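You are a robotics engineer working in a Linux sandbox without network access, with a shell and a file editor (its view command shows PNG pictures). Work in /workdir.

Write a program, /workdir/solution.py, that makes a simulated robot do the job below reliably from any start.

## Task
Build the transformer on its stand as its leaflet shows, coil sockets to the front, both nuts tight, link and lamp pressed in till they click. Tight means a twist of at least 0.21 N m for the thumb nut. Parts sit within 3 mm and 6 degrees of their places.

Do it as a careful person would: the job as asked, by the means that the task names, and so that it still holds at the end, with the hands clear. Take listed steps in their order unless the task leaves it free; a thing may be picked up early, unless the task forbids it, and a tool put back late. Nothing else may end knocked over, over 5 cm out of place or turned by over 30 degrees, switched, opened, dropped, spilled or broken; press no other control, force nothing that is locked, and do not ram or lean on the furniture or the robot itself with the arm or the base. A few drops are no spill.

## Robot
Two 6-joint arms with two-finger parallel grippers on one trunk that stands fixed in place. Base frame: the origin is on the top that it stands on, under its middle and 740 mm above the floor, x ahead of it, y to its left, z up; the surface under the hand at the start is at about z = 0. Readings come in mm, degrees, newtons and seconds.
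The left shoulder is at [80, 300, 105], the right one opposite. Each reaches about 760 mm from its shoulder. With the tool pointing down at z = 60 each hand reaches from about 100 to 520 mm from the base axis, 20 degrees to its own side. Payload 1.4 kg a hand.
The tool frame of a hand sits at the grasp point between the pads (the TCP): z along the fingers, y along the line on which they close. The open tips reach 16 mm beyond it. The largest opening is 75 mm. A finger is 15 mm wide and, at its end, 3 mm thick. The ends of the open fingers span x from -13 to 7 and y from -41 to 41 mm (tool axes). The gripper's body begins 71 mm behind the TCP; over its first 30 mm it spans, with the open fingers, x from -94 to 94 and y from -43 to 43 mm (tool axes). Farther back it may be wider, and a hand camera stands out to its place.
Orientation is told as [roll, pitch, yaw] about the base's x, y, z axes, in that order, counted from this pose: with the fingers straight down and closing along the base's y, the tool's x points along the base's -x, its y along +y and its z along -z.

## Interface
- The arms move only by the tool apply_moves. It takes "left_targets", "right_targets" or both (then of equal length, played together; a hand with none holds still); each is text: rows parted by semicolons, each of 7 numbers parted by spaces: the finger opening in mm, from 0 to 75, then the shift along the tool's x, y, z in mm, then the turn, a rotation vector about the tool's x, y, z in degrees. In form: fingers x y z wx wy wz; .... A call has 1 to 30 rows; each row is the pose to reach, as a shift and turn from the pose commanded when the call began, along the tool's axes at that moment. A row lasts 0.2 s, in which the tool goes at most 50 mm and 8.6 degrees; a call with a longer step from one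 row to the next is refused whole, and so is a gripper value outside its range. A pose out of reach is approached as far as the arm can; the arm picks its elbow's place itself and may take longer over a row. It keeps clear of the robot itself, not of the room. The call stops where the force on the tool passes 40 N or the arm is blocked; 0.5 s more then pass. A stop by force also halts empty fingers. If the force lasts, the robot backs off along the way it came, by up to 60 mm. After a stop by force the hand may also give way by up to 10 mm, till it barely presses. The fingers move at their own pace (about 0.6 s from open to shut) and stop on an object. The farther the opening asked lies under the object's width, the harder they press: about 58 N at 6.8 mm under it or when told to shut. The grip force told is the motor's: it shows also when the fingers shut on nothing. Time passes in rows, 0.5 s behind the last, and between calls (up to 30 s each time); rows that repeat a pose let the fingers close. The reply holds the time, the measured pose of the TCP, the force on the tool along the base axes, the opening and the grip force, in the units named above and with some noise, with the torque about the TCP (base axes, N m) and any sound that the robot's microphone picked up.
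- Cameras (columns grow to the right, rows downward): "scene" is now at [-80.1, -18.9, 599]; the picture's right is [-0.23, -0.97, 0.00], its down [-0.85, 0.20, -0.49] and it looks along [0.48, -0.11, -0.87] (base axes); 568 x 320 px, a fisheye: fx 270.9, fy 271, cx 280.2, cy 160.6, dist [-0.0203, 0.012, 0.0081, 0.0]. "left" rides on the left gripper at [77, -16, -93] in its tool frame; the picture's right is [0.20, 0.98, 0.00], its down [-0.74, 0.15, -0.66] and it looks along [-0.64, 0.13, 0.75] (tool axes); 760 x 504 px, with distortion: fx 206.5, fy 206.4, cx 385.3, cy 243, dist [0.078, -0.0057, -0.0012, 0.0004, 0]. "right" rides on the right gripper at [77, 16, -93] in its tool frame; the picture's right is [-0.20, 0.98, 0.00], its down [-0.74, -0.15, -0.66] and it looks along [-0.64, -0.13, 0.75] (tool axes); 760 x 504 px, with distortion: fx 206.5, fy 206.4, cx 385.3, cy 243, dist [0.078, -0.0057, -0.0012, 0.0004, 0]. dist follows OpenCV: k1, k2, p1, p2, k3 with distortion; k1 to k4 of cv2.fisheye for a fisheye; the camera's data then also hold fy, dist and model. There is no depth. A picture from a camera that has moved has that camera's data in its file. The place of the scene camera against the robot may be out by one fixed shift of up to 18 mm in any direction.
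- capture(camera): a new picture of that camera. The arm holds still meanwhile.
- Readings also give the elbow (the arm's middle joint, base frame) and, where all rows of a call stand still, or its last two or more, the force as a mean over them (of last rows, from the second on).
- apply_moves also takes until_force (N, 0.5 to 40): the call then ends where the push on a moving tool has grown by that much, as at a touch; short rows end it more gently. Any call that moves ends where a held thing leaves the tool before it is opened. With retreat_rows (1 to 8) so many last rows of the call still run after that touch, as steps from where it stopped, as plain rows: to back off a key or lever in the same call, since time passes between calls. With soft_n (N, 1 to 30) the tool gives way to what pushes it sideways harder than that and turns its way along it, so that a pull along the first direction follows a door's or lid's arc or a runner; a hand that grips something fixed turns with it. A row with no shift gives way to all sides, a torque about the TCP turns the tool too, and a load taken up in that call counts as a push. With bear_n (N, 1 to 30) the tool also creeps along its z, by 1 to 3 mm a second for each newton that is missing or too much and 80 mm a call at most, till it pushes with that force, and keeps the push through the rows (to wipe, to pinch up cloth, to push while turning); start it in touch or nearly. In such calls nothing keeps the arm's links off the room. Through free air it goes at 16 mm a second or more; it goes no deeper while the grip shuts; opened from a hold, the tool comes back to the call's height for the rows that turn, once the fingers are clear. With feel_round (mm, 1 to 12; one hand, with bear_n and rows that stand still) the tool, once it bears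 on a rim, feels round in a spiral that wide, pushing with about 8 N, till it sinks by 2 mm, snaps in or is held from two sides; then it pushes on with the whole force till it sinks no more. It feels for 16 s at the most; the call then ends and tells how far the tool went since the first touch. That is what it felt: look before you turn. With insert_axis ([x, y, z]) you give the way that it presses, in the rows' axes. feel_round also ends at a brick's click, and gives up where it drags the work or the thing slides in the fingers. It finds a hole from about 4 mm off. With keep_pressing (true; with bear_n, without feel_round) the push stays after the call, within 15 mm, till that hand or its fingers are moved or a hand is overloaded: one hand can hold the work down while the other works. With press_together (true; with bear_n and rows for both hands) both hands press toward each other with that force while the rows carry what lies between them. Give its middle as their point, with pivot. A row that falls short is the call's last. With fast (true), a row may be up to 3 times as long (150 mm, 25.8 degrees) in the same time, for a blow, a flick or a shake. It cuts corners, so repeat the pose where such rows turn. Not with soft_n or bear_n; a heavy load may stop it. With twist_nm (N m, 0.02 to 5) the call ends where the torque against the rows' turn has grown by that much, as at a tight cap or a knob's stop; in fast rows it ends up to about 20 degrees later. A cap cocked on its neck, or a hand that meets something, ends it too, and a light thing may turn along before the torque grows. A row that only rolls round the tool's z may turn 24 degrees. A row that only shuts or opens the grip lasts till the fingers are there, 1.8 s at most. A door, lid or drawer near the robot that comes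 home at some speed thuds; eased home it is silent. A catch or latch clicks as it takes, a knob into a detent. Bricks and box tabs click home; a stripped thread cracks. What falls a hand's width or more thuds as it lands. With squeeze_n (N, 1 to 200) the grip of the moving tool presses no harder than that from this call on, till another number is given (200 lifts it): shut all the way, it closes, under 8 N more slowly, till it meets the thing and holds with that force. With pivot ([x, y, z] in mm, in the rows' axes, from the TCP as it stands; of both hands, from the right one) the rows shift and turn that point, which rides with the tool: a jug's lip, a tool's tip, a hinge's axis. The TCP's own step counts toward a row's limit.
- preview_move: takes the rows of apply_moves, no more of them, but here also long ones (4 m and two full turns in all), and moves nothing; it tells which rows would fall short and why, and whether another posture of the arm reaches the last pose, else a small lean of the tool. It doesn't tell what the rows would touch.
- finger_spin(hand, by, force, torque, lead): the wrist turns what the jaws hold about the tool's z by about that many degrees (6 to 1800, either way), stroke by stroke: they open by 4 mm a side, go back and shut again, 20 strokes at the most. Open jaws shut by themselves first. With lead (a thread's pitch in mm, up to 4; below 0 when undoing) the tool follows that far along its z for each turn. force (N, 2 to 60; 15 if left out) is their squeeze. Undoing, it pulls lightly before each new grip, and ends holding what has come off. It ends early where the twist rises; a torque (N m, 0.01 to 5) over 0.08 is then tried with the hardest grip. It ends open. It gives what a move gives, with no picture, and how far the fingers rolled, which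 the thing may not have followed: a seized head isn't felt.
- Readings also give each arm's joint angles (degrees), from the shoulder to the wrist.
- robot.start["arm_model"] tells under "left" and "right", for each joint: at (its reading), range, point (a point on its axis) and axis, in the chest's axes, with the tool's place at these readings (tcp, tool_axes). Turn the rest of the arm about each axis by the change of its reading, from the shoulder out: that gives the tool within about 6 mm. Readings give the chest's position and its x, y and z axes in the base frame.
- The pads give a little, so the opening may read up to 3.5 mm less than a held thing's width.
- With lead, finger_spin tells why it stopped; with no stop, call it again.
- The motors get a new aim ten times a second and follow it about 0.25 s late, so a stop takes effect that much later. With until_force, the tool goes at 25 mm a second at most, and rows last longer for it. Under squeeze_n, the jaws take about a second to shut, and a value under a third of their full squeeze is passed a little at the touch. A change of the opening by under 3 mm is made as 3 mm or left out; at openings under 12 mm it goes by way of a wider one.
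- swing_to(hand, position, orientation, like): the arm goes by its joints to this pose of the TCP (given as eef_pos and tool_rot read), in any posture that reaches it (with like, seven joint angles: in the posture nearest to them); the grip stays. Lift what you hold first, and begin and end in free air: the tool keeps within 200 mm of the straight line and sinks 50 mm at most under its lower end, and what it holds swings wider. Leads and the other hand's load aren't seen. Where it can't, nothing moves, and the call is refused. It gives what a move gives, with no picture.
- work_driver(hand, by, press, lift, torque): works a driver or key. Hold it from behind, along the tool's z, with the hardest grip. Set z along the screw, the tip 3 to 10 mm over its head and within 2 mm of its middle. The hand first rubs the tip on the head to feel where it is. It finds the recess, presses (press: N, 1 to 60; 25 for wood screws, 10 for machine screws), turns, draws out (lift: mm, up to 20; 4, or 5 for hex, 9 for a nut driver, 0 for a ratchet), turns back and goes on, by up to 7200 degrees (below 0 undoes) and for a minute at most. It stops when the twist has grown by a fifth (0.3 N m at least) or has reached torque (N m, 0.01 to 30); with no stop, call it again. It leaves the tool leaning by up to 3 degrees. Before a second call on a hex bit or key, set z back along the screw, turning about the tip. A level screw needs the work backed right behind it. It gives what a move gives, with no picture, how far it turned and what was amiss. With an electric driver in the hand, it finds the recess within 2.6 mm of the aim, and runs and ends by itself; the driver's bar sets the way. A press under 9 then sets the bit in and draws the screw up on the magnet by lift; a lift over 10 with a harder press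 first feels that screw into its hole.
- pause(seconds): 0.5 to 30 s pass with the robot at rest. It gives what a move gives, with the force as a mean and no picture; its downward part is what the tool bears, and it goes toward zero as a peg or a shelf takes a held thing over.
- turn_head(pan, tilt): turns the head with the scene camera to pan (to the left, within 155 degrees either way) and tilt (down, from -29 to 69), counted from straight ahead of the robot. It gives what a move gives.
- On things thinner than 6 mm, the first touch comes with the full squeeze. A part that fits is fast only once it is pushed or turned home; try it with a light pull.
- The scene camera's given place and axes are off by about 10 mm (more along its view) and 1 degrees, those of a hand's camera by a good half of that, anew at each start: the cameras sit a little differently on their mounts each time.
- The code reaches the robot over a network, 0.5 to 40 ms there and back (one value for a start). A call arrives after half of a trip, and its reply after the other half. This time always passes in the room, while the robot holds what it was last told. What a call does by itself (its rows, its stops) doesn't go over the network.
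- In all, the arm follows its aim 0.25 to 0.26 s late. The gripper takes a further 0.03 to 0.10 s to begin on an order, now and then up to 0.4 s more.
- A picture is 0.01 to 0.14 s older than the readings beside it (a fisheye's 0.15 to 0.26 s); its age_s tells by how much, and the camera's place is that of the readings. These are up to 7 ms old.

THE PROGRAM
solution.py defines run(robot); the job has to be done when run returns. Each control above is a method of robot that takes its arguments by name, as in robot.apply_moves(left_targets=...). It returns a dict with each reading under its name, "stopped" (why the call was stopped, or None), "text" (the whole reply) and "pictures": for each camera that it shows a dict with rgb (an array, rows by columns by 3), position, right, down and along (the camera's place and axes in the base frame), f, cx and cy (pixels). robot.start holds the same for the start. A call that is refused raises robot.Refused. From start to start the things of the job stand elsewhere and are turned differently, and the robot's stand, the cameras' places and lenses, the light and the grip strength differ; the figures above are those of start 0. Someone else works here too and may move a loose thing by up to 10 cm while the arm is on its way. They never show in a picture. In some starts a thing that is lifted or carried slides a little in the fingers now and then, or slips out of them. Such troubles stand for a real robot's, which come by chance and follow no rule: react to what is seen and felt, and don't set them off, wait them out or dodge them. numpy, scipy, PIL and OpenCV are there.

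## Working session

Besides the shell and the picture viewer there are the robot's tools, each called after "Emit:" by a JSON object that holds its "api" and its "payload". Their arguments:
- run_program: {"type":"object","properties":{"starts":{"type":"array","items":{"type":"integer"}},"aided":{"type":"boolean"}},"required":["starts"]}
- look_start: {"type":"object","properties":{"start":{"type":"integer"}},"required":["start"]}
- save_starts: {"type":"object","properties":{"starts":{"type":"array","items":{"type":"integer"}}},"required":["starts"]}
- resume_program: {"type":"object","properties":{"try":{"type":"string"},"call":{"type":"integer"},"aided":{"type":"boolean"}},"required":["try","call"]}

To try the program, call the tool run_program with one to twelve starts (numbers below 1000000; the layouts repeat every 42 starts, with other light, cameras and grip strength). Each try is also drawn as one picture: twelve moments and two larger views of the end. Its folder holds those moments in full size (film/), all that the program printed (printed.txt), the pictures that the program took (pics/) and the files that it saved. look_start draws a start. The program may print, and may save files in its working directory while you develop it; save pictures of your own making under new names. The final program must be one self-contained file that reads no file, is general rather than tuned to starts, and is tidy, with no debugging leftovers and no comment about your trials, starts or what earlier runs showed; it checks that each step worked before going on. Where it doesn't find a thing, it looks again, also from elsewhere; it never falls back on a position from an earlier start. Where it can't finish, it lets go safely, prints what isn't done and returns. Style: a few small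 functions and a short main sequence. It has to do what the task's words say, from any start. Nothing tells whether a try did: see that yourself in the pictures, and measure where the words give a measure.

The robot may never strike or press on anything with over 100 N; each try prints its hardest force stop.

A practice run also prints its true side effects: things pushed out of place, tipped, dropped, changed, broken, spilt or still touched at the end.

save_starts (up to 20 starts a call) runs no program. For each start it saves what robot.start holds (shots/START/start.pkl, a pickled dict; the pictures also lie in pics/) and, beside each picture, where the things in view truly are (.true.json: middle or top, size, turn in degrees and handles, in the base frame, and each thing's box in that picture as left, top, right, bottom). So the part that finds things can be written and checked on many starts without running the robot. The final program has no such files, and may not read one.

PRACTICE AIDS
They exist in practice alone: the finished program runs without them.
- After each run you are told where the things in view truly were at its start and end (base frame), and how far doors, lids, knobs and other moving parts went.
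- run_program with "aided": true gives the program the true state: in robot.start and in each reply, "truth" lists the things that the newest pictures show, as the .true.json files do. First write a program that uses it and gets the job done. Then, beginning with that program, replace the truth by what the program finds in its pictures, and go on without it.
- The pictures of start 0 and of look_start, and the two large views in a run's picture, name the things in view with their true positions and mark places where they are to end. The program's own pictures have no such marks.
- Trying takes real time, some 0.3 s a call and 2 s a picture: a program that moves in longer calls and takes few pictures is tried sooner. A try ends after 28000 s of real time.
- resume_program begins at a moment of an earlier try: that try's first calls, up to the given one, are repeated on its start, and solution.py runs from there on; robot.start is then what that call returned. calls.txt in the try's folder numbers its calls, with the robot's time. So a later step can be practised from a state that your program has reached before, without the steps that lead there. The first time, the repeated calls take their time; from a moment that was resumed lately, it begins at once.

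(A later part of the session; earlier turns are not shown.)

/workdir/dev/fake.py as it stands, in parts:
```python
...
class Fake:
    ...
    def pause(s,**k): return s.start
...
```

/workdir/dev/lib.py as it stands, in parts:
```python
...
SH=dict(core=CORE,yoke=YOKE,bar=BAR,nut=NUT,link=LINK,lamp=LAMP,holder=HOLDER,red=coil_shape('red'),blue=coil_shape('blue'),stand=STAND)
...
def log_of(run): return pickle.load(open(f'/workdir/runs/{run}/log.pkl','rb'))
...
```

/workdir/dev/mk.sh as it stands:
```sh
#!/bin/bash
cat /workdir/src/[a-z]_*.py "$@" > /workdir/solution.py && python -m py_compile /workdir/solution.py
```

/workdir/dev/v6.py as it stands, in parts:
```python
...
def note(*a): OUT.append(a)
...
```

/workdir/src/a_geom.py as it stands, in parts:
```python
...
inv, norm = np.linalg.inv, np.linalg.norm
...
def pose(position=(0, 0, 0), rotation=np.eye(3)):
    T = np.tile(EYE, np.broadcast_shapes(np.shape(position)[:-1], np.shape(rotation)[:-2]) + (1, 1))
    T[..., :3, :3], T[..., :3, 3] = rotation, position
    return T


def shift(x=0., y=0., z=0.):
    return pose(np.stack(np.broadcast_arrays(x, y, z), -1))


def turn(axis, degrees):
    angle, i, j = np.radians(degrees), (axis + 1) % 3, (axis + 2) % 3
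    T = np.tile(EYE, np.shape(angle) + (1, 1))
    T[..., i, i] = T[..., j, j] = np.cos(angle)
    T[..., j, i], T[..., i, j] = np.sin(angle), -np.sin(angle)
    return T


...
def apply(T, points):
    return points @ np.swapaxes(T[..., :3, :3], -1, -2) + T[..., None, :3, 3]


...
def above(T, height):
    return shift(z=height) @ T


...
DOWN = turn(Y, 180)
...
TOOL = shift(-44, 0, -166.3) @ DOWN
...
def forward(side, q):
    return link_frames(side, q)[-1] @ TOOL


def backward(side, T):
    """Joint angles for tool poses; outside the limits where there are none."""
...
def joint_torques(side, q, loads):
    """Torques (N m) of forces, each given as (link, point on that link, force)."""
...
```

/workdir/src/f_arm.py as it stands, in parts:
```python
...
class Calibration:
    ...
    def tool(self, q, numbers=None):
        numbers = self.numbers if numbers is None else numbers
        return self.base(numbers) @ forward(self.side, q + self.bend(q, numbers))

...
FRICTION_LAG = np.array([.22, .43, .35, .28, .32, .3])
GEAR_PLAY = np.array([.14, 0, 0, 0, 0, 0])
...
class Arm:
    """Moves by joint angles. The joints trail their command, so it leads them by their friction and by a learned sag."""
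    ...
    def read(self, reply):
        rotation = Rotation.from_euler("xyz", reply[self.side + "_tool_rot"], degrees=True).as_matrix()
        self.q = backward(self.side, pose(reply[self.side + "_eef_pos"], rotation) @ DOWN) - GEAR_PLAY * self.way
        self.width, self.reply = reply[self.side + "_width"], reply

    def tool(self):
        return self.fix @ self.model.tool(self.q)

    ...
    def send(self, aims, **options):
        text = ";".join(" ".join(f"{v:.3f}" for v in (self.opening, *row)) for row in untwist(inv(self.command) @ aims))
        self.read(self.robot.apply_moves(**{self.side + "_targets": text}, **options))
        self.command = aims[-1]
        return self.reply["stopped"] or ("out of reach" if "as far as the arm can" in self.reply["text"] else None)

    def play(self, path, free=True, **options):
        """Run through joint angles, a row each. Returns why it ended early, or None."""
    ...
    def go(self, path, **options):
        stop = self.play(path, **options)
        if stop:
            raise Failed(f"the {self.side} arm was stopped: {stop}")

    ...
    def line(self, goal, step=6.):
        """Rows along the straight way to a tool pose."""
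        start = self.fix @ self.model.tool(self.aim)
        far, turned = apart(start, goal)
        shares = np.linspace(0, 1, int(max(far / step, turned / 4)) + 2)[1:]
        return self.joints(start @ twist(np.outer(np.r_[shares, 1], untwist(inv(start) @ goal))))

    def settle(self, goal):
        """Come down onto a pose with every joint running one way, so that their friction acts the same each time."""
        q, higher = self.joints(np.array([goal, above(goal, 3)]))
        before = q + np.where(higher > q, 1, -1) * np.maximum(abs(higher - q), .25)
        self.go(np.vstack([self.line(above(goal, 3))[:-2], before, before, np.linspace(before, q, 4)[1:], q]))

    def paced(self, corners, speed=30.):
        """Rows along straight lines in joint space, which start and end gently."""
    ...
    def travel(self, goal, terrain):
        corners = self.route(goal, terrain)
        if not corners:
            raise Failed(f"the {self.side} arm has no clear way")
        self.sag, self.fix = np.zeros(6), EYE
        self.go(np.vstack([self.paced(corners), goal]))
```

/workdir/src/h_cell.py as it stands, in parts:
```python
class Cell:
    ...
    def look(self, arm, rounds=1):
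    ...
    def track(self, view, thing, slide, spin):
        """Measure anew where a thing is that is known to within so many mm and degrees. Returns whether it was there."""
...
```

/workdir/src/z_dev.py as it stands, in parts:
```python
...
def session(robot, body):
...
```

```bash
cd /workdir/dev && cat > v8.py <<'E'
from lib import *
L=log_of(sys.argv[1]); n=-1; a,b=int(sys.argv[2]),int(sys.argv[3])
for l in L:
    if l[0]=='look': n+=1
    if l[0]=='move' and a<=n<b: print(n,'q',(l[4]+GEAR_PLAY*l[6]).round(2),'err',l[2]-l[4],'cmd-q',l[3]-l[4]-GEAR_PLAY*l[6],''.join('+' if w>0 else '-' for w in l[6]),np.array(l[9][l[1]+'_contact_force']))
E
python v8.py 010_start36 17 24; python v8.py 010_start36 27 34
```

```text
17 q [ -0.31 -31.71 142.74  26.66   2.34  -1.94] err [-0.01 -0.14 -0.04 -3.06 -0.78  0.19] cmd-q [-0.23 -0.12 -0.32 -3.54 -0.44  0.48] -+++++ [-1.2  0.7 -1.6]
18 q [  0.08 -30.94 144.05  22.09   1.54  -2.08] err [-0.03 -0.4   0.1  -0.21  0.07  0.36] cmd-q [ 0.17 -0.52 -0.22 -4.3  -0.37  0.84] +++-++ [ 0.4 -1.9 -0.8]
19 q [ -0.   -31.85 144.63  21.84   1.51  -1.97] err [ 0.09  0.12 -0.12 -0.22  0.25  0.29] cmd-q [ 0.26 -0.39 -0.35 -4.52 -0.12  1.13] +++-++ [-0.1 -1.2  0.3]
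20 q [  0.22 -31.6  144.95  21.17   2.08  -1.6 ] err [-0.12  0.08 -0.68  0.66 -0.28 -0.03] cmd-q [ 0.15 -0.31 -1.03 -3.86 -0.41  1.1 ] +++-++ [ 0.5 -2.2 -3. ]
21 q [ -0.11 -31.28 143.91  22.79   1.81  -1.72] err [ 0.12 -0.13  0.21 -0.82 -0.25 -0.03] cmd-q [ 0.27 -0.44 -0.82 -4.67 -0.66  1.07] +++-++ [-2.2 -0.8 -1.4]
22 q [  0.24 -31.18 144.22  22.     1.77  -1.53] err [-0.24 -0.21 -0.05 -0.15 -0.23 -0.23] cmd-q [ 0.03 -0.65 -0.87 -4.83 -0.9   0.84] +++-++ [-0.4 -1.1 -2.7]
23 q [ -0.27 -31.59 144.37  22.04   1.27  -2.03] err [ 0.26  0.03 -0.09 -0.27  0.24  0.27] cmd-q [ 0.28 -0.62 -0.96 -5.1  -0.66  1.11] +++-++ [-0.7 -0.9 -2. ]
23 q [  0.25 -31.   145.77  19.86   1.73  -1.65] err [-0.25 -0.14  0.2  -0.2  -0.22 -0.1 ] cmd-q [ 0.03 -0.76 -0.75 -5.3  -0.88  1.02] +++-++ [-0.6 -1.3 -2.9]
23 q [  0.34 -30.94 145.82  19.64   1.89  -1.59] err [-0.33 -0.03  0.74 -0.75 -0.38 -0.16] cmd-q [-0.05 -0.65 -0.21 -5.85 -1.04  0.96] +++-++ [ 0.1 -1.1  0.4]
23 q [  0.56 -31.   145.84  19.69   2.18  -1.5 ] err [-0.23  0.06 -0.01 -0.05 -0.29 -0.09] cmd-q [ 0.06 -0.15 -1.04 -3.83 -0.97  1.03] ++-+++ [-1.3 -3.1 -2.5]
23 q [  0.52 -30.91 145.07  17.21   1.81  -0.78] err [-0.18 -0.02  0.75  2.43  0.07 -0.81] cmd-q [-0.32 -0.02  0.75  2.43  0.07 -0.81] ++-+++ [-0.9 -0.9 -1.4]
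23 q [  0.85 -32.8  138.73  19.87   0.76   0.26] err [-0.37  0.9   0.36  4.3   1.02 -1.07] cmd-q [-0.09 -0.17 -0.67  0.52 -0.3   0.05] +--+-+ [-0.3 -0.7 -1.9]
27 q [  5.95   1.19 100.65  78.83   2.26  94.17] err [-0.19 -0.03 -0.11 -0.44 -0.14 -0.28] cmd-q [ 0.03  0.24 -0.61 -0.17 -0.54  0.02] ++-+-+ [ 0.  -1.7 -2.9]
28 q [  5.56   1.18 102.58  76.09   2.22  93.85] err [ 0.16 -0.06  0.04  0.37 -0.15  0.23] cmd-q [ 0.19 -0.68  0.13 -0.36 -0.69  0.24] +-+--+ [ 2.7 -0.2 -0.4]
29 q [  5.91   1.11 102.54  76.5    2.09  94.41] err [-0.16 -0.09  0.13 -0.08  0.06 -0.22] cmd-q [ 0.03 -0.77  0.26 -0.44 -0.63  0.02] +-+--+ [ 2.1  0.4 -1. ]
30 q [  5.59   0.93 102.82  76.29   2.1   93.99] err [ 0.22  0.11 -0.19  0.23  0.    0.27] cmd-q [ 0.25 -0.66  0.07 -0.21 -0.63  0.29] +-+--+ [ 3.5  0.1 -0.6]
31 q [  5.75   1.08 102.71  76.45   2.09  94.06] err [-0.02 -0.01 -0.19  0.1   0.02  0.07] cmd-q [ 0.22 -0.67 -0.12 -0.11 -0.6   0.36] +-+--+ [ 3.6 -1.4 -0.3]
32 q [  5.98   1.07 102.59  76.62   2.29  94.29] err [-0.21 -0.    0.   -0.12 -0.13 -0.13] cmd-q [ 0.01 -0.67 -0.11 -0.23 -0.73  0.23] +-+--+ [ 1.3 -1.1 -1.1]
33 q [  5.62   1.16 102.15  76.84   1.99  94.22] err [ 0.17 -0.1   0.42 -0.32  0.14 -0.02] cmd-q [ 0.18 -0.77  0.31 -0.55 -0.59  0.2 ] +-+--+ [ 0.9 -1.7 -0.4]
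33 q [  5.89   1.1  103.83  75.24   2.39  94.09] err [-0.1  -0.03 -0.03  0.04 -0.26  0.11] cmd-q [ 0.08 -0.8   0.28 -0.51 -0.21 -0.29] +-+-+- [ 2.4  0.  -0.5]
33 q [  5.82   1.03 105.96  73.06   2.3   93.81] err [-0.02  0.08 -0.61  0.63 -0.16  0.39] cmd-q [ 0.16  0.17 -0.3   0.08 -0.11 -0.01] +++-+- [ 1.2 -0.1  0.3]
33 q [  5.83   1.13 107.32  71.5    2.31  93.83] err [-0.03  0.08 -0.47  0.59 -0.17  0.38] cmd-q [ 0.15  0.17 -0.16  0.04 -0.12 -0.02] +++-+- [ 1.6 -0.3 -0.5]
33 q [  5.84   1.14 108.75  69.96   2.31  93.73] err [-0.03  0.21 -0.44  0.54 -0.18  0.48] cmd-q [ 0.15  0.3  -0.13 -0.01 -0.13  0.09] +++-+- [ 0.4 -0.2 -0.6]
33 q [  5.82   1.21 110.15  68.3    2.33  93.7 ] err [-0.01  0.31 -0.42  0.6  -0.19  0.51] cmd-q [ 0.17  0.41 -0.11  0.05 -0.14  0.12] +++-+- [ 0.8 -0.1  0.8]
33 q [  5.86   1.27 111.77  66.6    2.33  93.74] err [-0.04  0.47 -0.66  0.7  -0.19  0.48] cmd-q [ 0.14  0.56 -0.35  0.15 -0.14  0.09] +++-+- [-0.6  0.  -0.1]
33 q [  5.9    1.51 113.04  65.11   2.33  93.78] err [-0.08  0.5  -0.58  0.58 -0.19  0.44] cmd-q [ 0.1   0.59 -0.27  0.03 -0.14  0.05] +++-+- [-0.2 -0.8  0.1]
33 q [  5.89   1.82 113.92  63.92   2.33  93.77] err [-0.07  0.49 -0.16  0.17 -0.19  0.46] cmd-q [ 0.11  0.58  0.15 -0.38 -0.14  0.06] +++-+- [ 0.3 -0.4  2.7]
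33 q [  5.85   1.81 113.92  63.91   2.33  93.73] err [-0.03  0.54  0.03 -0.07 -0.19  0.5 ] cmd-q [ 0.16  0.64  0.34 -0.62 -0.14  0.1 ] +++-+- [0.1 0.9 3.4]
33 q [  5.98   1.69 113.95  63.92   2.43  93.76] err [-0.13  0.13 -0.02 -0.01 -0.11 -0.02] cmd-q [ 0.05 -0.49 -0.27  0.    0.02 -0.42] +--++- [ 0.1 -0.5 -1.7]
33 q [  6.02   1.71 113.95  63.9    2.43  93.7 ] err [-0.17  0.11 -0.02  0.01 -0.11  0.04] cmd-q [-0.31  0.11 -0.02  0.01 -0.11  0.04] +--++- [ 0.4 -0.6 -1.4]
33 q [  5.94   0.59 108.84  70.22   2.43  93.52] err [ 0.06  0.2  -0.39  0.1   0.01  0.16] cmd-q [ 0.24 -0.42 -0.63  0.11  0.13 -0.24] +--++- [-0.4  0.  -1.6]
```

```bash
cd /workdir && cat > dev/x2.py <<'E'
def run(robot):
    arm = Arm(robot, "right"); out = []
    q0 = np.array([25., 10, 85, 75, 5, 20])
    arm.go(np.vstack([arm.paced([q0]), q0]))
    def cmd(*rows):
        arm.way = np.zeros(6); arm.send(forward("right", q0 + np.outer(rows, np.ones(6)))); return arm.q - q0
    cmd(-1.5, -1.5)
    for k in range(26): out.append(("stair", -1.5 + .07 * k, cmd(-1.5 + .07 * k)))
    for back in (1., 2.):
        for k in range(10):
            out.append((f"step{back}", .04 * k, cmd(-back, -back, -back, .04 * k)))
    for k in range(10): out.append(("ramp", .04 * k, cmd(-2, -2, -2, -1.3, -.6, .04 * k)))
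    for k in range(8):
        out.append(("pause", .04 * k, cmd(-1, -1, -1, .04 * k))); arm.read(robot.pause(seconds=3)); out.append(("after", .04 * k, arm.q - q0))
    for k in range(10):
        a = .04 * k
        out.append(("ring", a, cmd(a + 1, a + 1, a - .85, a - .85, a + .7, a + .7, a - .58, a - .58, a + .47, a + .47, a - .37, a - .37, a + .28, a + .28, a - .2, a - .2, a + .12, a - .05, a)))
    open("out.txt", "w").write("\n".join(f"{n} {c:.2f} {c - q}" for n, c, q in out))
E
dev/mk.sh dev/x2.py
```

```text
(no output)
```

Emit:
{"api": "run_program", "payload": {"starts": [3], "aided": true}}

```text
start 3: the program ran to its end; ended at 148 s after 84 calls; force stops 0; side effects: none; picture: runs/011_start3/film.png
truly, at the start (base frame, mm): iron core middle [375.0, 36.0, 35.0], turned 0.0 degrees; red coil middle [224.0, -233.0, 23.0], turned -77.0 degrees; blue coil middle [187.0, 96.0, 23.0], turned 138.0 degrees; iron yoke middle [386.0, -363.0, 10.0], turned -175.0 degrees; clamp bar middle [469.0, -207.0, 6.0], turned 116.0 degrees; thumb nut middle [482.0, 62.0, 8.0], turned 64.0 degrees; thumb nut middle [224.0, -306.0, 8.0], turned 132.0 degrees; yellow bridging link middle [334.0, -197.0, 6.0], turned -15.0 degrees; white lamp block middle [179.0, -158.0, 8.0], turned 176.0 degrees; small beech holder middle [372.0, -259.0, 10.0], turned -89.0 degrees; green patch lead middle [368.0, 267.0, 3.0]; red patch lead middle [368.0, 345.0, 3.0]; green banana plug middle [261.0, 287.0, 6.0], turned -90.0 degrees; red banana plug middle [261.0, 325.0, 6.0], turned -90.0 degrees; green banana plug middle [261.0, 247.0, 6.0], turned -90.0 degrees; red banana plug middle [261.0, 365.0, 6.0], turned -90.0 degrees
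truly, at the end (base frame, mm): iron core middle [375.0, 36.0, 35.0], turned 0.0 degrees; red coil middle [224.0, -233.0, 23.0], turned -77.0 degrees; blue coil middle [187.0, 96.0, 23.0], turned 138.0 degrees; iron yoke middle [386.0, -363.0, 10.0], turned -175.0 degrees; clamp bar middle [469.0, -207.0, 6.0], turned 116.0 degrees; thumb nut middle [482.0, 62.0, 8.0], turned 64.0 degrees; thumb nut middle [224.0, -306.0, 8.0], turned 132.0 degrees; yellow bridging link middle [334.0, -197.0, 6.0], turned -15.0 degrees; white lamp block middle [179.0, -158.0, 8.0], turned 176.0 degrees; green patch lead middle [368.0, 267.0, 3.0]; red patch lead middle [368.0, 345.0, 3.0]; green banana plug middle [261.0, 287.0, 6.0], turned -90.0 degrees; red banana plug middle [261.0, 325.0, 6.0], turned -90.0 degrees; small beech holder middle [372.0, -259.0, 10.0], turned -89.0 degrees; green banana plug middle [261.0, 247.0, 6.0], turned -90.0 degrees; red banana plug middle [261.0, 365.0, 6.0], turned -90.0 degrees
```

```bash
cd /workdir && cat runs/011_start3/out.txt
```

```text
stair -1.50 [-0.32 -0.25 -0.83 -0.28 -0.47 -0.49]
stair -1.43 [-0.26 -0.19 -0.74 -0.13 -0.44 -0.42]
stair -1.36 [ 0.09 -0.03 -0.58 -0.04 -0.07  0.23]
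stair -1.29 [ 0.13  0.02 -0.49  0.02 -0.01  0.27]
stair -1.22 [-0.06 -0.02 -0.24 -0.01 -0.05  0.28]
stair -1.15 [ 0.02  0.08 -0.18  0.04  0.02  0.36]
stair -1.08 [ 0.15  0.16 -0.15  0.13  0.08  0.38]
stair -1.01 [ 0.17  0.14  0.03 -0.23  0.17  0.38]
stair -0.94 [ 0.21  0.2   0.09 -0.15  0.21  0.32]
stair -0.87 [ 0.26  0.22  0.15 -0.02  0.28  0.37]
stair -0.80 [ 0.16  0.25  0.16 -0.    0.2   0.46]
stair -0.73 [ 0.17  0.3  -0.01  0.1   0.22  0.45]
stair -0.66 [ 0.15  0.4  -0.2   0.24  0.15  0.13]
stair -0.59 [ 0.26  0.45 -0.17  0.28  0.26  0.23]
stair -0.52 [ 0.16  0.5  -0.1   0.34  0.24  0.33]
stair -0.45 [ 0.17  0.55 -0.17  0.43  0.24  0.33]
stair -0.38 [ 0.27  0.24 -0.22  0.15  0.29  0.37]
stair -0.31 [ 0.27  0.32 -0.16  0.23  0.37  0.47]
stair -0.24 [ 0.33  0.16  0.03 -0.07  0.31  0.1 ]
stair -0.17 [0.12 0.28 0.08 0.08 0.4  0.  ]
stair -0.10 [ 0.    0.3   0.16 -0.02  0.45  0.07]
stair -0.03 [-0.08  0.4   0.13  0.09  0.49 -0.01]
stair 0.04 [-0.16  0.47  0.22  0.09  0.07  0.1 ]
stair 0.11 [-0.04  0.47  0.16  0.16  0.21  0.2 ]
stair 0.18 [-0.03  0.37 -0.12  0.11  0.29  0.18]
stair 0.25 [ 0.05  0.42 -0.14  0.21  0.41  0.35]
step1.0 0.00 [ 0.05  0.26 -0.11  0.45  0.18  0.21]
step1.0 0.04 [ 0.11  0.52 -0.15  0.64  0.14  0.38]
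step1.0 0.08 [ 0.04  0.46 -0.03  0.58  0.14  0.01]
step1.0 0.12 [ 0.22  0.5  -0.27  0.75  0.37  0.18]
step1.0 0.16 [ 0.46  0.57 -0.35  0.73  0.27  0.31]
step1.0 0.20 [ 0.27  0.65 -0.2   0.5   0.27  0.41]
step1.0 0.24 [0.23 0.61 0.12 0.43 0.26 0.38]
step1.0 0.28 [ 0.37  0.74 -0.55  0.72  0.17  0.68]
step1.0 0.32 [0.24 0.82 0.04 0.32 0.33 0.57]
step1.0 0.36 [ 0.57  1.04 -0.29  0.76  0.34  0.81]
step2.0 0.00 [ 0.4   0.64 -0.38  0.94  0.34  0.49]
step2.0 0.04 [0.23 0.69 0.16 0.29 0.19 0.32]
step2.0 0.08 [ 0.21  0.57 -0.19  0.74  0.16  0.28]
step2.0 0.12 [0.32 0.43 0.29 0.23 0.29 0.27]
step2.0 0.16 [0.18 0.07 0.58 0.17 0.22 0.32]
step2.0 0.20 [0.2  0.52 0.13 0.32 0.05 0.44]
step2.0 0.24 [ 0.21  0.92 -0.16  0.37  0.22  0.16]
step2.0 0.28 [0.01 0.7  0.12 0.39 0.16 0.16]
step2.0 0.32 [-0.04  0.69  0.27  0.23  0.1  -0.  ]
step2.0 0.36 [-0.21  0.68 -0.43  0.63  0.15 -0.2 ]
ramp 0.00 [ 0.1   0.85 -0.37  0.37  0.27  0.08]
ramp 0.04 [-0.19  0.84 -0.31  0.25  0.08  0.17]
ramp 0.08 [ 0.16  0.98 -0.25  0.43  0.24  0.23]
ramp 0.12 [ 0.3   0.66 -0.13  0.57  0.37  0.36]
ramp 0.16 [ 0.25  0.6  -0.07  0.39  0.49  0.3 ]
ramp 0.20 [0.28 0.67 0.   0.38 0.25 0.53]
ramp 0.24 [ 0.38  0.79  0.18 -0.01  0.59  0.61]
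ramp 0.28 [0.54 0.66 0.04 0.43 0.47 0.48]
ramp 0.32 [0.46 0.63 0.09 0.34 0.58 0.49]
ramp 0.36 [ 0.31  0.82 -0.16  0.44  0.41  0.43]
pause 0.00 [ 0.39  0.74 -0.3   0.61  0.26  0.38]
after 0.00 [ 0.35  0.75 -0.32  0.63  0.25  0.34]
pause 0.04 [ 0.46  0.79 -0.24  0.53  0.32  0.34]
after 0.04 [ 0.42  0.74 -0.15  0.4   0.35  0.29]
pause 0.08 [ 0.24  0.58 -0.35  0.21  0.32  0.37]
after 0.08 [ 0.12  0.64 -0.44  0.25  0.32  0.35]
pause 0.12 [0.2  0.4  0.09 0.07 0.35 0.33]
after 0.12 [ 0.08  0.36  0.15 -0.09  0.28  0.29]
pause 0.16 [ 0.28  0.74 -0.41  0.38  0.47  0.31]
after 0.16 [ 0.22  0.7  -0.36  0.23  0.4   0.25]
pause 0.20 [0.42 0.94 0.01 0.34 0.3  0.67]
after 0.20 [ 0.37  0.86 -0.3   0.28  0.24  0.59]
pause 0.24 [ 0.28  0.78 -0.08  0.14  0.27  0.4 ]
after 0.24 [ 0.27  0.86 -0.22  0.23  0.37  0.4 ]
pause 0.28 [ 0.65  1.04 -0.42  0.46  0.34  0.78]
after 0.28 [ 0.65  0.97 -0.35  0.37  0.37  0.76]
ring 0.00 [ 0.36  0.41 -0.71  0.18  0.23  0.16]
ring 0.04 [ 0.21  0.32 -0.73  0.17  0.19  0.4 ]
ring 0.08 [ 0.15  0.39 -0.56  0.3   0.06  0.06]
ring 0.12 [-0.1   0.24 -0.73  0.21 -0.17 -0.12]
ring 0.16 [ 0.06  0.43 -0.71  0.36  0.24  0.15]
ring 0.20 [ 0.07  0.38 -0.47  0.25  0.17  0.06]
ring 0.24 [-0.06  0.28 -0.7   0.3   0.   -0.1 ]
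ring 0.28 [ 0.14  0.37 -0.91  0.43  0.03  0.2 ]
ring 0.32 [ 0.2   0.3  -0.74  0.33  0.32  0.24]
ring 0.36 [ 0.02  0.39 -0.99  0.3   0.12  0.05]
```

```bash
cd /workdir && cat > dev/x3.py <<'E'
def body(robot, cell):
    arm = cell.arms["right"]; arm.opening = 0
    lamp = cell.parts[-1]
    top = apply(lamp.pose, np.array([[0, 0, 22.]]))[0]
    for name, R in (("v", DOWN), ("t", turn(Z, 30) @ turn(Y, -35) @ DOWN), ("s", turn(Z, 30) @ turn(X, 25) @ DOWN)):
        goal = shift(*cell.stand.pose[:2, 3] + [-42, -40], 15) @ R @ shift(z=-17)
        cell.travel(arm, above(goal, 40)); arm.settle(above(goal, 6))
        for h in range(2, -30, -4):
            stop = arm.play(arm.line(above(goal, h)), free=False)
            r = arm.reply; cmd = backward("right", arm.command)
            note("press", name, h, arm.q, cmd - arm.q, r["right_contact_force"], r["right_ft_torque"], (arm.tool() - goal)[:3, 3])
            if stop or r["right_contact_force"][2] > 22: break
        arm.play(arm.line(above(goal, 40)))
    goal = shift(*top[:2], 16) @ DOWN @ shift(z=-16)
    cell.travel(arm, above(goal, 40)); cell.track(cell.look(arm), lamp, 2, 2)
    top = apply(lamp.pose, np.array([[0, 0, 22.]]))[0]; goal = shift(*top[:2], 16) @ DOWN @ shift(z=-16)
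    arm.settle(above(goal, 4)); arm.settle(above(goal, 4)); arm.play(arm.line(above(goal, -5)), free=False)
    note("!", arm.reply["right_contact_force"], (arm.tool() - goal)[:3, 3])
    arm.play(arm.line(shift(0, -30, -5) @ goal, 3), free=False)
    note("!", arm.reply["right_contact_force"], (arm.tool() - goal)[:3, 3])
    arm.play(arm.line(shift(0, -30, 40) @ goal))
def run(robot): session(robot, body)
E
echo /workdir/runs/010_start3/ck_survey.pkl > dev/resume.txt; dev/mk.sh dev/x3.py
```

```text
(no output)
```

Emit:
{"api": "resume_program", "payload": {"try": "010_start3", "call": 36, "aided": true}}

```text
start 3: the program ran to its end; ended at 139 s after 0 calls; force stops 0; side effects: none; picture: runs/012_start3/film.png
truly, at the start (base frame, mm): iron core middle [375.0, 36.0, 35.0], turned 0.0 degrees; red coil middle [224.0, -233.0, 23.0], turned -77.0 degrees; blue coil middle [187.0, 96.0, 23.0], turned 138.0 degrees; iron yoke middle [386.0, -363.0, 10.0], turned -175.0 degrees; clamp bar middle [469.0, -207.0, 6.0], turned 116.0 degrees; thumb nut middle [482.0, 62.0, 8.0], turned 64.0 degrees; thumb nut middle [224.0, -306.0, 8.0], turned 132.0 degrees; yellow bridging link middle [334.0, -197.0, 6.0], turned -15.0 degrees; white lamp block middle [179.0, -158.0, 8.0], turned 176.0 degrees; small beech holder middle [372.0, -259.0, 10.0], turned -89.0 degrees; green patch lead middle [368.0, 267.0, 3.0]; red patch lead middle [368.0, 345.0, 3.0]; green banana plug middle [261.0, 287.0, 6.0], turned -90.0 degrees; red banana plug middle [261.0, 325.0, 6.0], turned -90.0 degrees; green banana plug middle [261.0, 247.0, 6.0], turned -90.0 degrees; red banana plug middle [261.0, 365.0, 6.0], turned -90.0 degrees
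truly, at the end (base frame, mm): iron core middle [375.0, 36.0, 35.0], turned 0.0 degrees; red coil middle [224.0, -233.0, 23.0], turned -77.0 degrees; blue coil middle [187.0, 96.0, 23.0], turned 138.0 degrees; iron yoke middle [386.0, -363.0, 10.0], turned -175.0 degrees; clamp bar middle [469.0, -207.0, 6.0], turned 116.0 degrees; thumb nut middle [482.0, 62.0, 8.0], turned 64.0 degrees; thumb nut middle [224.0, -306.0, 8.0], turned 132.0 degrees; yellow bridging link middle [334.0, -197.0, 6.0], turned -15.0 degrees; white lamp block middle [179.0, -158.0, 8.0], turned 176.0 degrees; three keycap middle [234.0, -494.0, 7.0], turned -67.0 degrees; five keycap middle [235.0, -441.0, 7.0], turned -114.0 degrees; equals keycap middle [288.0, -496.0, 7.0], turned -62.0 degrees; minus keycap middle [288.0, -438.0, 7.0], turned -70.0 degrees; six keycap middle [338.0, -496.0, 7.0], turned -94.0 degrees; kit calculator case middle [340.0, -630.0, 18.0], turned -90.0 degrees; seven keycap middle [337.0, -438.0, 7.0], turned -69.0 degrees
Traceback (most recent call last):
  File "solution.py", line 1276, in session
    body(robot, CELL[0] if resumed else None)
    ~~~~^^^^^^^^^^^^^^^^^^^^^^^^^^^^^^^^^^^^^
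  File "solution.py", line 1287, in body
    cell.travel(arm, above(goal, 40)); arm.settle(above(goal, 6))
    ~~~~~~~~~~~^^^^^^^^^^^^^^^^^^^^^^
  File "solution.py", line 1029, in travel
    arm.travel(arm.model.joints(tool), self.terrain())
    ~~~~~~~~~~^^^^^^^^^^^^^^^^^^^^^^^^^^^^^^^^^^^^^^^^
  File "solution.py", line 876, in travel
    raise Failed(f"the {self.side} arm has no clear way")
<run_path>.Failed: the right arm has no clear way
```

```bash
cd /workdir && ls runs | tail -2; cat runs/012*/notes.txt
```

```text
011_start3
012_start3
```

```bash
cd /workdir && sed -i 's/shift(\*cell.stand.pose\[:2, 3\] + \[-42, -40\], 15)/shift(290, 130, 0) @ turn(Z, 0)/' dev/x3.py && sed -i 's/arm = cell.arms\["right"\]; arm.opening = 0/arm = cell.arms["left"]; arm.opening = 0/; s/r\["right_/r["left_/g; s/backward("right"/backward("left"/; s/turn(Z, 30)/turn(Z, -30)/g' dev/x3.py && sed -i 's/^    goal = shift(\*top\[:2\], 16) @ DOWN @ shift(z=-16)$/    arm = cell.arms["right"]; arm.opening = 0; goal = shift(*top[:2], 16) @ DOWN @ shift(z=-16)/' dev/x3.py && dev/mk.sh dev/x3.py
```

```text
(no output)
```

Emit:
{"api": "resume_program", "payload": {"try": "010_start3", "call": 36, "aided": true}}

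```text
start 3: the program ran to its end; ended at 188 s after 30 calls; force stops 0; side effects: none; picture: runs/013_start3/film.png
truly, at the start (base frame, mm): iron core middle [375.0, 36.0, 35.0], turned 0.0 degrees; red coil middle [224.0, -233.0, 23.0], turned -77.0 degrees; blue coil middle [187.0, 96.0, 23.0], turned 138.0 degrees; iron yoke middle [386.0, -363.0, 10.0], turned -175.0 degrees; clamp bar middle [469.0, -207.0, 6.0], turned 116.0 degrees; thumb nut middle [482.0, 62.0, 8.0], turned 64.0 degrees; thumb nut middle [224.0, -306.0, 8.0], turned 132.0 degrees; yellow bridging link middle [334.0, -197.0, 6.0], turned -15.0 degrees; white lamp block middle [179.0, -158.0, 8.0], turned 176.0 degrees; small beech holder middle [372.0, -259.0, 10.0], turned -89.0 degrees; green patch lead middle [368.0, 267.0, 3.0]; red patch lead middle [368.0, 345.0, 3.0]; green banana plug middle [261.0, 287.0, 6.0], turned -90.0 degrees; red banana plug middle [261.0, 325.0, 6.0], turned -90.0 degrees; green banana plug middle [261.0, 247.0, 6.0], turned -90.0 degrees; red banana plug middle [261.0, 365.0, 6.0], turned -90.0 degrees
truly, at the end (base frame, mm): red coil middle [224.0, -233.0, 23.0], turned -77.0 degrees; blue coil middle [187.0, 96.0, 23.0], turned 138.0 degrees; iron yoke middle [386.0, -363.0, 10.0], turned -175.0 degrees; clamp bar middle [469.0, -207.0, 6.0], turned 116.0 degrees; thumb nut middle [224.0, -306.0, 8.0], turned 132.0 degrees; yellow bridging link middle [334.0, -197.0, 6.0], turned -15.0 degrees; white lamp block middle [179.0, -158.0, 8.0], turned 176.0 degrees; green banana plug middle [261.0, 247.0, 6.0], turned -90.0 degrees; green banana plug middle [261.0, 287.0, 6.0], turned -90.0 degrees; green patch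 lead middle [368.0, 267.0, 3.0]; red banana plug middle [261.0, 325.0, 6.0], turned -90.0 degrees; three keycap middle [234.0, -494.0, 7.0], turned -67.0 degrees; red patch lead middle [368.0, 345.0, 3.0]; five keycap middle [235.0, -441.0, 7.0], turned -114.0 degrees; equals keycap middle [288.0, -496.0, 7.0], turned -62.0 degrees; minus keycap middle [288.0, -438.0, 7.0], turned -70.0 degrees
Traceback (most recent call last):
  File "solution.py", line 1276, in session
    body(robot, CELL[0] if resumed else None)
    ~~~~^^^^^^^^^^^^^^^^^^^^^^^^^^^^^^^^^^^^^
  File "solution.py", line 1295, in body
    cell.travel(arm, above(goal, 40)); cell.track(cell.look(arm), lamp, 2, 2)
    ~~~~~~~~~~~^^^^^^^^^^^^^^^^^^^^^^
  File "solution.py", line 1028, in travel
    self.park(other)
    ~~~~~~~~~^^^^^^^
  File "solution.py", line 1023, in park
    arm.travel(goal, self.terrain(floor=40))
    ~~~~~~~~~~^^^^^^^^^^^^^^^^^^^^^^^^^^^^^^
  File "solution.py", line 876, in travel
    raise Failed(f"the {self.side} arm has no clear way")
<run_path>.Failed: the left arm has no clear way
```

```bash
cd /workdir && cat runs/013*/notes.txt
```

```text
press v 2 [-33.6   15.11 112.72  56.12   0.91 -33.18] [ 0.17  0.61 -0.03 -0.23  0.2   0.08] [-2.2, 0.2, -0.2] [0.06, -0.05, 0.06] [-0.57  2.4   1.25]
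press v -2 [-33.75  15.39 112.85  55.48   0.91 -33.52] [-0.41  0.7   0.37 -0.48  0.2  -0.19] [0.7, 0.8, 2.9] [-0.06, -0.07, 0.01] [ 0.17  0.81 -0.89]
press v -6 [-33.73  15.43 112.82  55.47   0.91 -33.5 ] [-0.44  1.03  0.91 -1.36  0.2  -0.21] [1.5, -0.5, 6.1] [-0.03, -0.08, 0.03] [ 0.37  0.81 -0.99]
press v -10 [-33.78  15.43 112.85  55.44   0.91 -33.55] [-0.4   1.42  1.39 -2.22  0.2  -0.17] [3.0, -0.4, 8.8] [-0.07, -0.09, 0.03] [ 0.17  0.6  -1.09]
press v -14 [-33.78  15.44 112.86  55.42   0.91 -33.55] [-0.4   1.81  1.87 -3.09  0.2  -0.18] [3.1, 0.6, 11.9] [-0.01, -0.18, -0.01] [ 0.17  0.6  -1.19]
press v -18 [-33.8   15.46 112.86  55.4    0.91 -33.57] [-0.4   2.2   2.34 -3.96  0.2  -0.17] [4.5, 0.2, 13.8] [0.0, -0.19, 0.03] [ 0.17  0.5  -1.29]
press v -22 [-33.78  15.34 113.01  55.23   0.94 -33.56] [-0.42  2.74  2.66 -4.67  0.17 -0.19] [3.8, -1.2, 17.2] [0.07, -0.12, 0.05] [ 0.17  0.51 -1.35]
press v -26 [-33.71  15.32 113.09  55.12   1.02 -33.49] [-0.5   3.2   3.03 -5.45  0.09 -0.27] [3.4, -1.2, 19.5] [0.02, -0.13, 0.07] [ 0.28  0.62 -1.54]
press t 2 [-41.66 -14.83 147.28  16.53  -5.78  -9.51] [ 0.39  0.84  0.62 -1.15 -0.42  0.02] [-2.9, 1.0, 6.8] [-0.12, -0.12, 0.02] [-0.66  0.47  3.31]
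press t -2 [-41.85 -14.88 147.4   16.43  -6.19  -9.82] [-0.15  1.49  1.13 -2.28 -0.02 -0.28] [-2.8, 4.3, 10.2] [-0.03, 0.03, -0.06] [-0.78  0.62  3.12]
press t -6 [-41.92 -14.81 147.39  16.4   -6.42  -9.89] [-0.09  2.05  1.76 -3.5   0.21 -0.22] [-5.4, 3.1, 15.8] [0.01, -0.02, 0.0] [-0.59  0.81  2.92]
press t -10 [-42.   -14.49 147.45  16.24  -6.48  -9.9 ] [-0.02  2.39  2.3  -4.59  0.25 -0.23] [-7.7, 5.9, 20.1] [-0.09, -0.05, -0.01] [-0.87  0.79  1.47]
press t -14 [-41.87 -14.37 147.71  15.83  -6.31  -9.78] [-0.17  2.96  2.63 -5.46  0.08 -0.36] [-9.9, 6.4, 25.7] [-0.09, -0.07, 0.07] [-0.84  1.12  0.19]
press s 2 [-50.73  23.53 103.89  64.78 -23.22 -21.67] [-0.29  1.32  0.65 -1.01  0.81  0.55] [-1.1, 0.3, 6.4] [-0.33, -0.34, -0.03] [0.91 0.46 6.45]
press s -2 [-50.91  24.29 104.57  63.85 -23.34 -22.  ] [-0.11  0.93  0.43 -0.91  0.93  0.27] [0.5, 0.7, 5.8] [-0.06, -0.03, 0.11] [-0.39  0.91 -0.07]
press s -6 [-50.97  24.3  104.6   63.7  -23.38 -21.96] [-0.06  1.3   0.84 -1.58  0.98  0.21] [1.2, -1.8, 6.5] [-0.07, 0.02, 0.09] [-0.19  0.5  -0.34]
press s -10 [-51.07  24.35 104.66  63.54 -23.62 -21.89] [ 0.03  1.64  1.22 -2.23  1.22  0.14] [0.9, -0.7, 9.0] [-0.03, -0.01, 0.08] [ 0.19  0.4  -0.73]
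press s -14 [-51.08  24.34 104.75  63.41 -23.75 -21.71] [ 0.03  2.05  1.54 -2.93  1.35 -0.05] [0.9, -3.3, 10.6] [-0.04, 0.02, 0.09] [ 0.47  0.71 -0.92]
press s -18 [-51.13  24.36 104.82  63.31 -23.88 -21.56] [ 0.07  2.45  1.88 -3.64  1.48 -0.21] [1.7, -3.9, 13.2] [-0.04, 0.04, 0.09] [ 0.66  0.81 -1.11]
press s -22 [-51.45  24.49 104.82  63.31 -24.27 -21.55] [ 0.38  2.75  2.27 -4.45  1.87 -0.23] [0.7, -5.9, 15.3] [-0.06, 0.01, 0.1] [ 0.38  0.39 -1.35]
press s -26 [-51.62  24.46 104.93  63.2  -24.5  -21.55] [ 0.54  3.21  2.54 -5.15  2.1  -0.24] [1.8, -5.6, 18.1] [-0.06, 0.03, 0.15] [ 0.24  0.28 -1.45]
```

```bash
cd /workdir/dev && cat > v9.py <<'E'
from lib import *
L=[l for l in log_of('013_start3') if l[0]=='press']
for name in 'vts':
    P=[l for l in L if l[1]==name][1:]
    tau=np.array([joint_torques('left',l[3],[(5,(TOOL@shift(z=16))[:3,3],np.array(l[5]))]) for l in P]); lag=np.array([l[4] for l in P])
    print(name,[ (np.polyfit(tau[:,j],lag[:,j],1)[0].round(2).item(),np.ptp(tau[:,j]).round(1).item()) for j in range(6)])
# payload
for run in ('010_start36','010_start3','010_start5'):
    held=None; R={}
    for l in log_of(run):
        if l[0]=='look': held=l[11]
        if l[0]=='move' and held and l[10]>0:
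            q=l[4]+GEAR_PLAY*l[6]; com=(TOOL@inv(held[1]))@np.r_[SH[[k for k in SH if k in held[0].split()][0]].middle,1]
            R.setdefault(held[0],[]).append(np.r_[l[3]-q-FRICTION_LAG*l[6],joint_torques(l[1],q,[(5,com[:3],(0,0,1))])])
    for k,r in R.items():
        m=np.median(r,0); print(run,k,'lag',m[:6],'lever',m[6:],'ratio',m[:6]/m[6:])
E
python v9.py
```

```text
v [(0.08, 0.7), (-0.56, 4.4), (-0.64, 4.1), (-0.28, 0.4), (-0.17, 0.5), (0.64, 0.1)]
t [(-0.02, 0.8), (-0.48, 3.1), (-0.64, 2.4), (-3.71, 0.5), (0.42, 0.4), (-0.13, 0.1)]
s [(-0.43, 1.4), (-0.62, 3.6), (-0.58, 3.6), (1.86, 0.5), (-1.78, 0.4), (-2.26, 0.1)]
010_start36 core lag [-0.05 -0.95 -1.1  -4.39 -0.98  0.72] lever [ 0.   -0.26 -0.39 -0.14 -0.02  0.02] ratio [ -inf  3.7   2.81 30.45 49.44 31.46]
010_start36 red coil lag [-0.07 -0.23 -0.37  0.06 -0.44  0.17] lever [ 0.   -0.25 -0.24  0.01 -0.04 -0.  ] ratio [   -inf    0.93    1.51    8.44   11.6  -644.42]
010_start36 blue coil lag [ 0.1  -0.19 -0.41  0.01 -0.33  0.18] lever [ 0.   -0.24 -0.24  0.01 -0.02 -0.  ] ratio [    inf    0.77    1.72    0.92   16.22 -103.62]
010_start36 yoke lag [-0.12 -0.2  -0.7   0.02 -0.11 -0.14] lever [ 0.   -0.26 -0.26 -0.01  0.   -0.  ] ratio [  -inf   0.77   2.7   -3.61 -24.03 151.91]
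010_start36 clamp bar lag [ 0.16 -0.05 -0.34  0.15 -0.69  0.36] lever [ 0.   -0.23 -0.22  0.03 -0.1   0.  ] ratio [   inf   0.23   1.57   4.51   6.61 194.69]
010_start3 core lag [-0.04 -1.03 -1.28 -3.1   1.02  0.56] lever [ 0.   -0.34 -0.36 -0.12  0.03  0.02] ratio [ -inf  3.06  3.52 25.63 30.35 26.05]
010_start3 red coil lag [ 0.05 -0.51 -0.09 -1.09  0.83  0.2 ] lever [ 0.   -0.4  -0.31 -0.06  0.06 -0.01] ratio [   inf   1.29   0.29  18.09  15.07 -22.97]
010_start3 blue coil lag [ 0.11 -0.37 -0.17 -0.5  -0.4   0.12] lever [ 0.   -0.31 -0.23  0.02  0.01  0.  ] ratio [   inf   1.18   0.76 -21.37 -30.46  61.28]
010_start5 core lag [-0.03 -1.09 -1.01 -3.37  3.13 -1.3 ] lever [ 0.   -0.31 -0.31 -0.09  0.09 -0.03] ratio [ -inf  3.55  3.25 36.44 33.51 42.66]/workdir/dev/v9.py:16: RuntimeWarning: divide by zero encountered in divide
  m=np.median(r,0); print(run,k,'lag',m[:6],'lever',m[6:],'ratio',m[:6]/m[6:])
```

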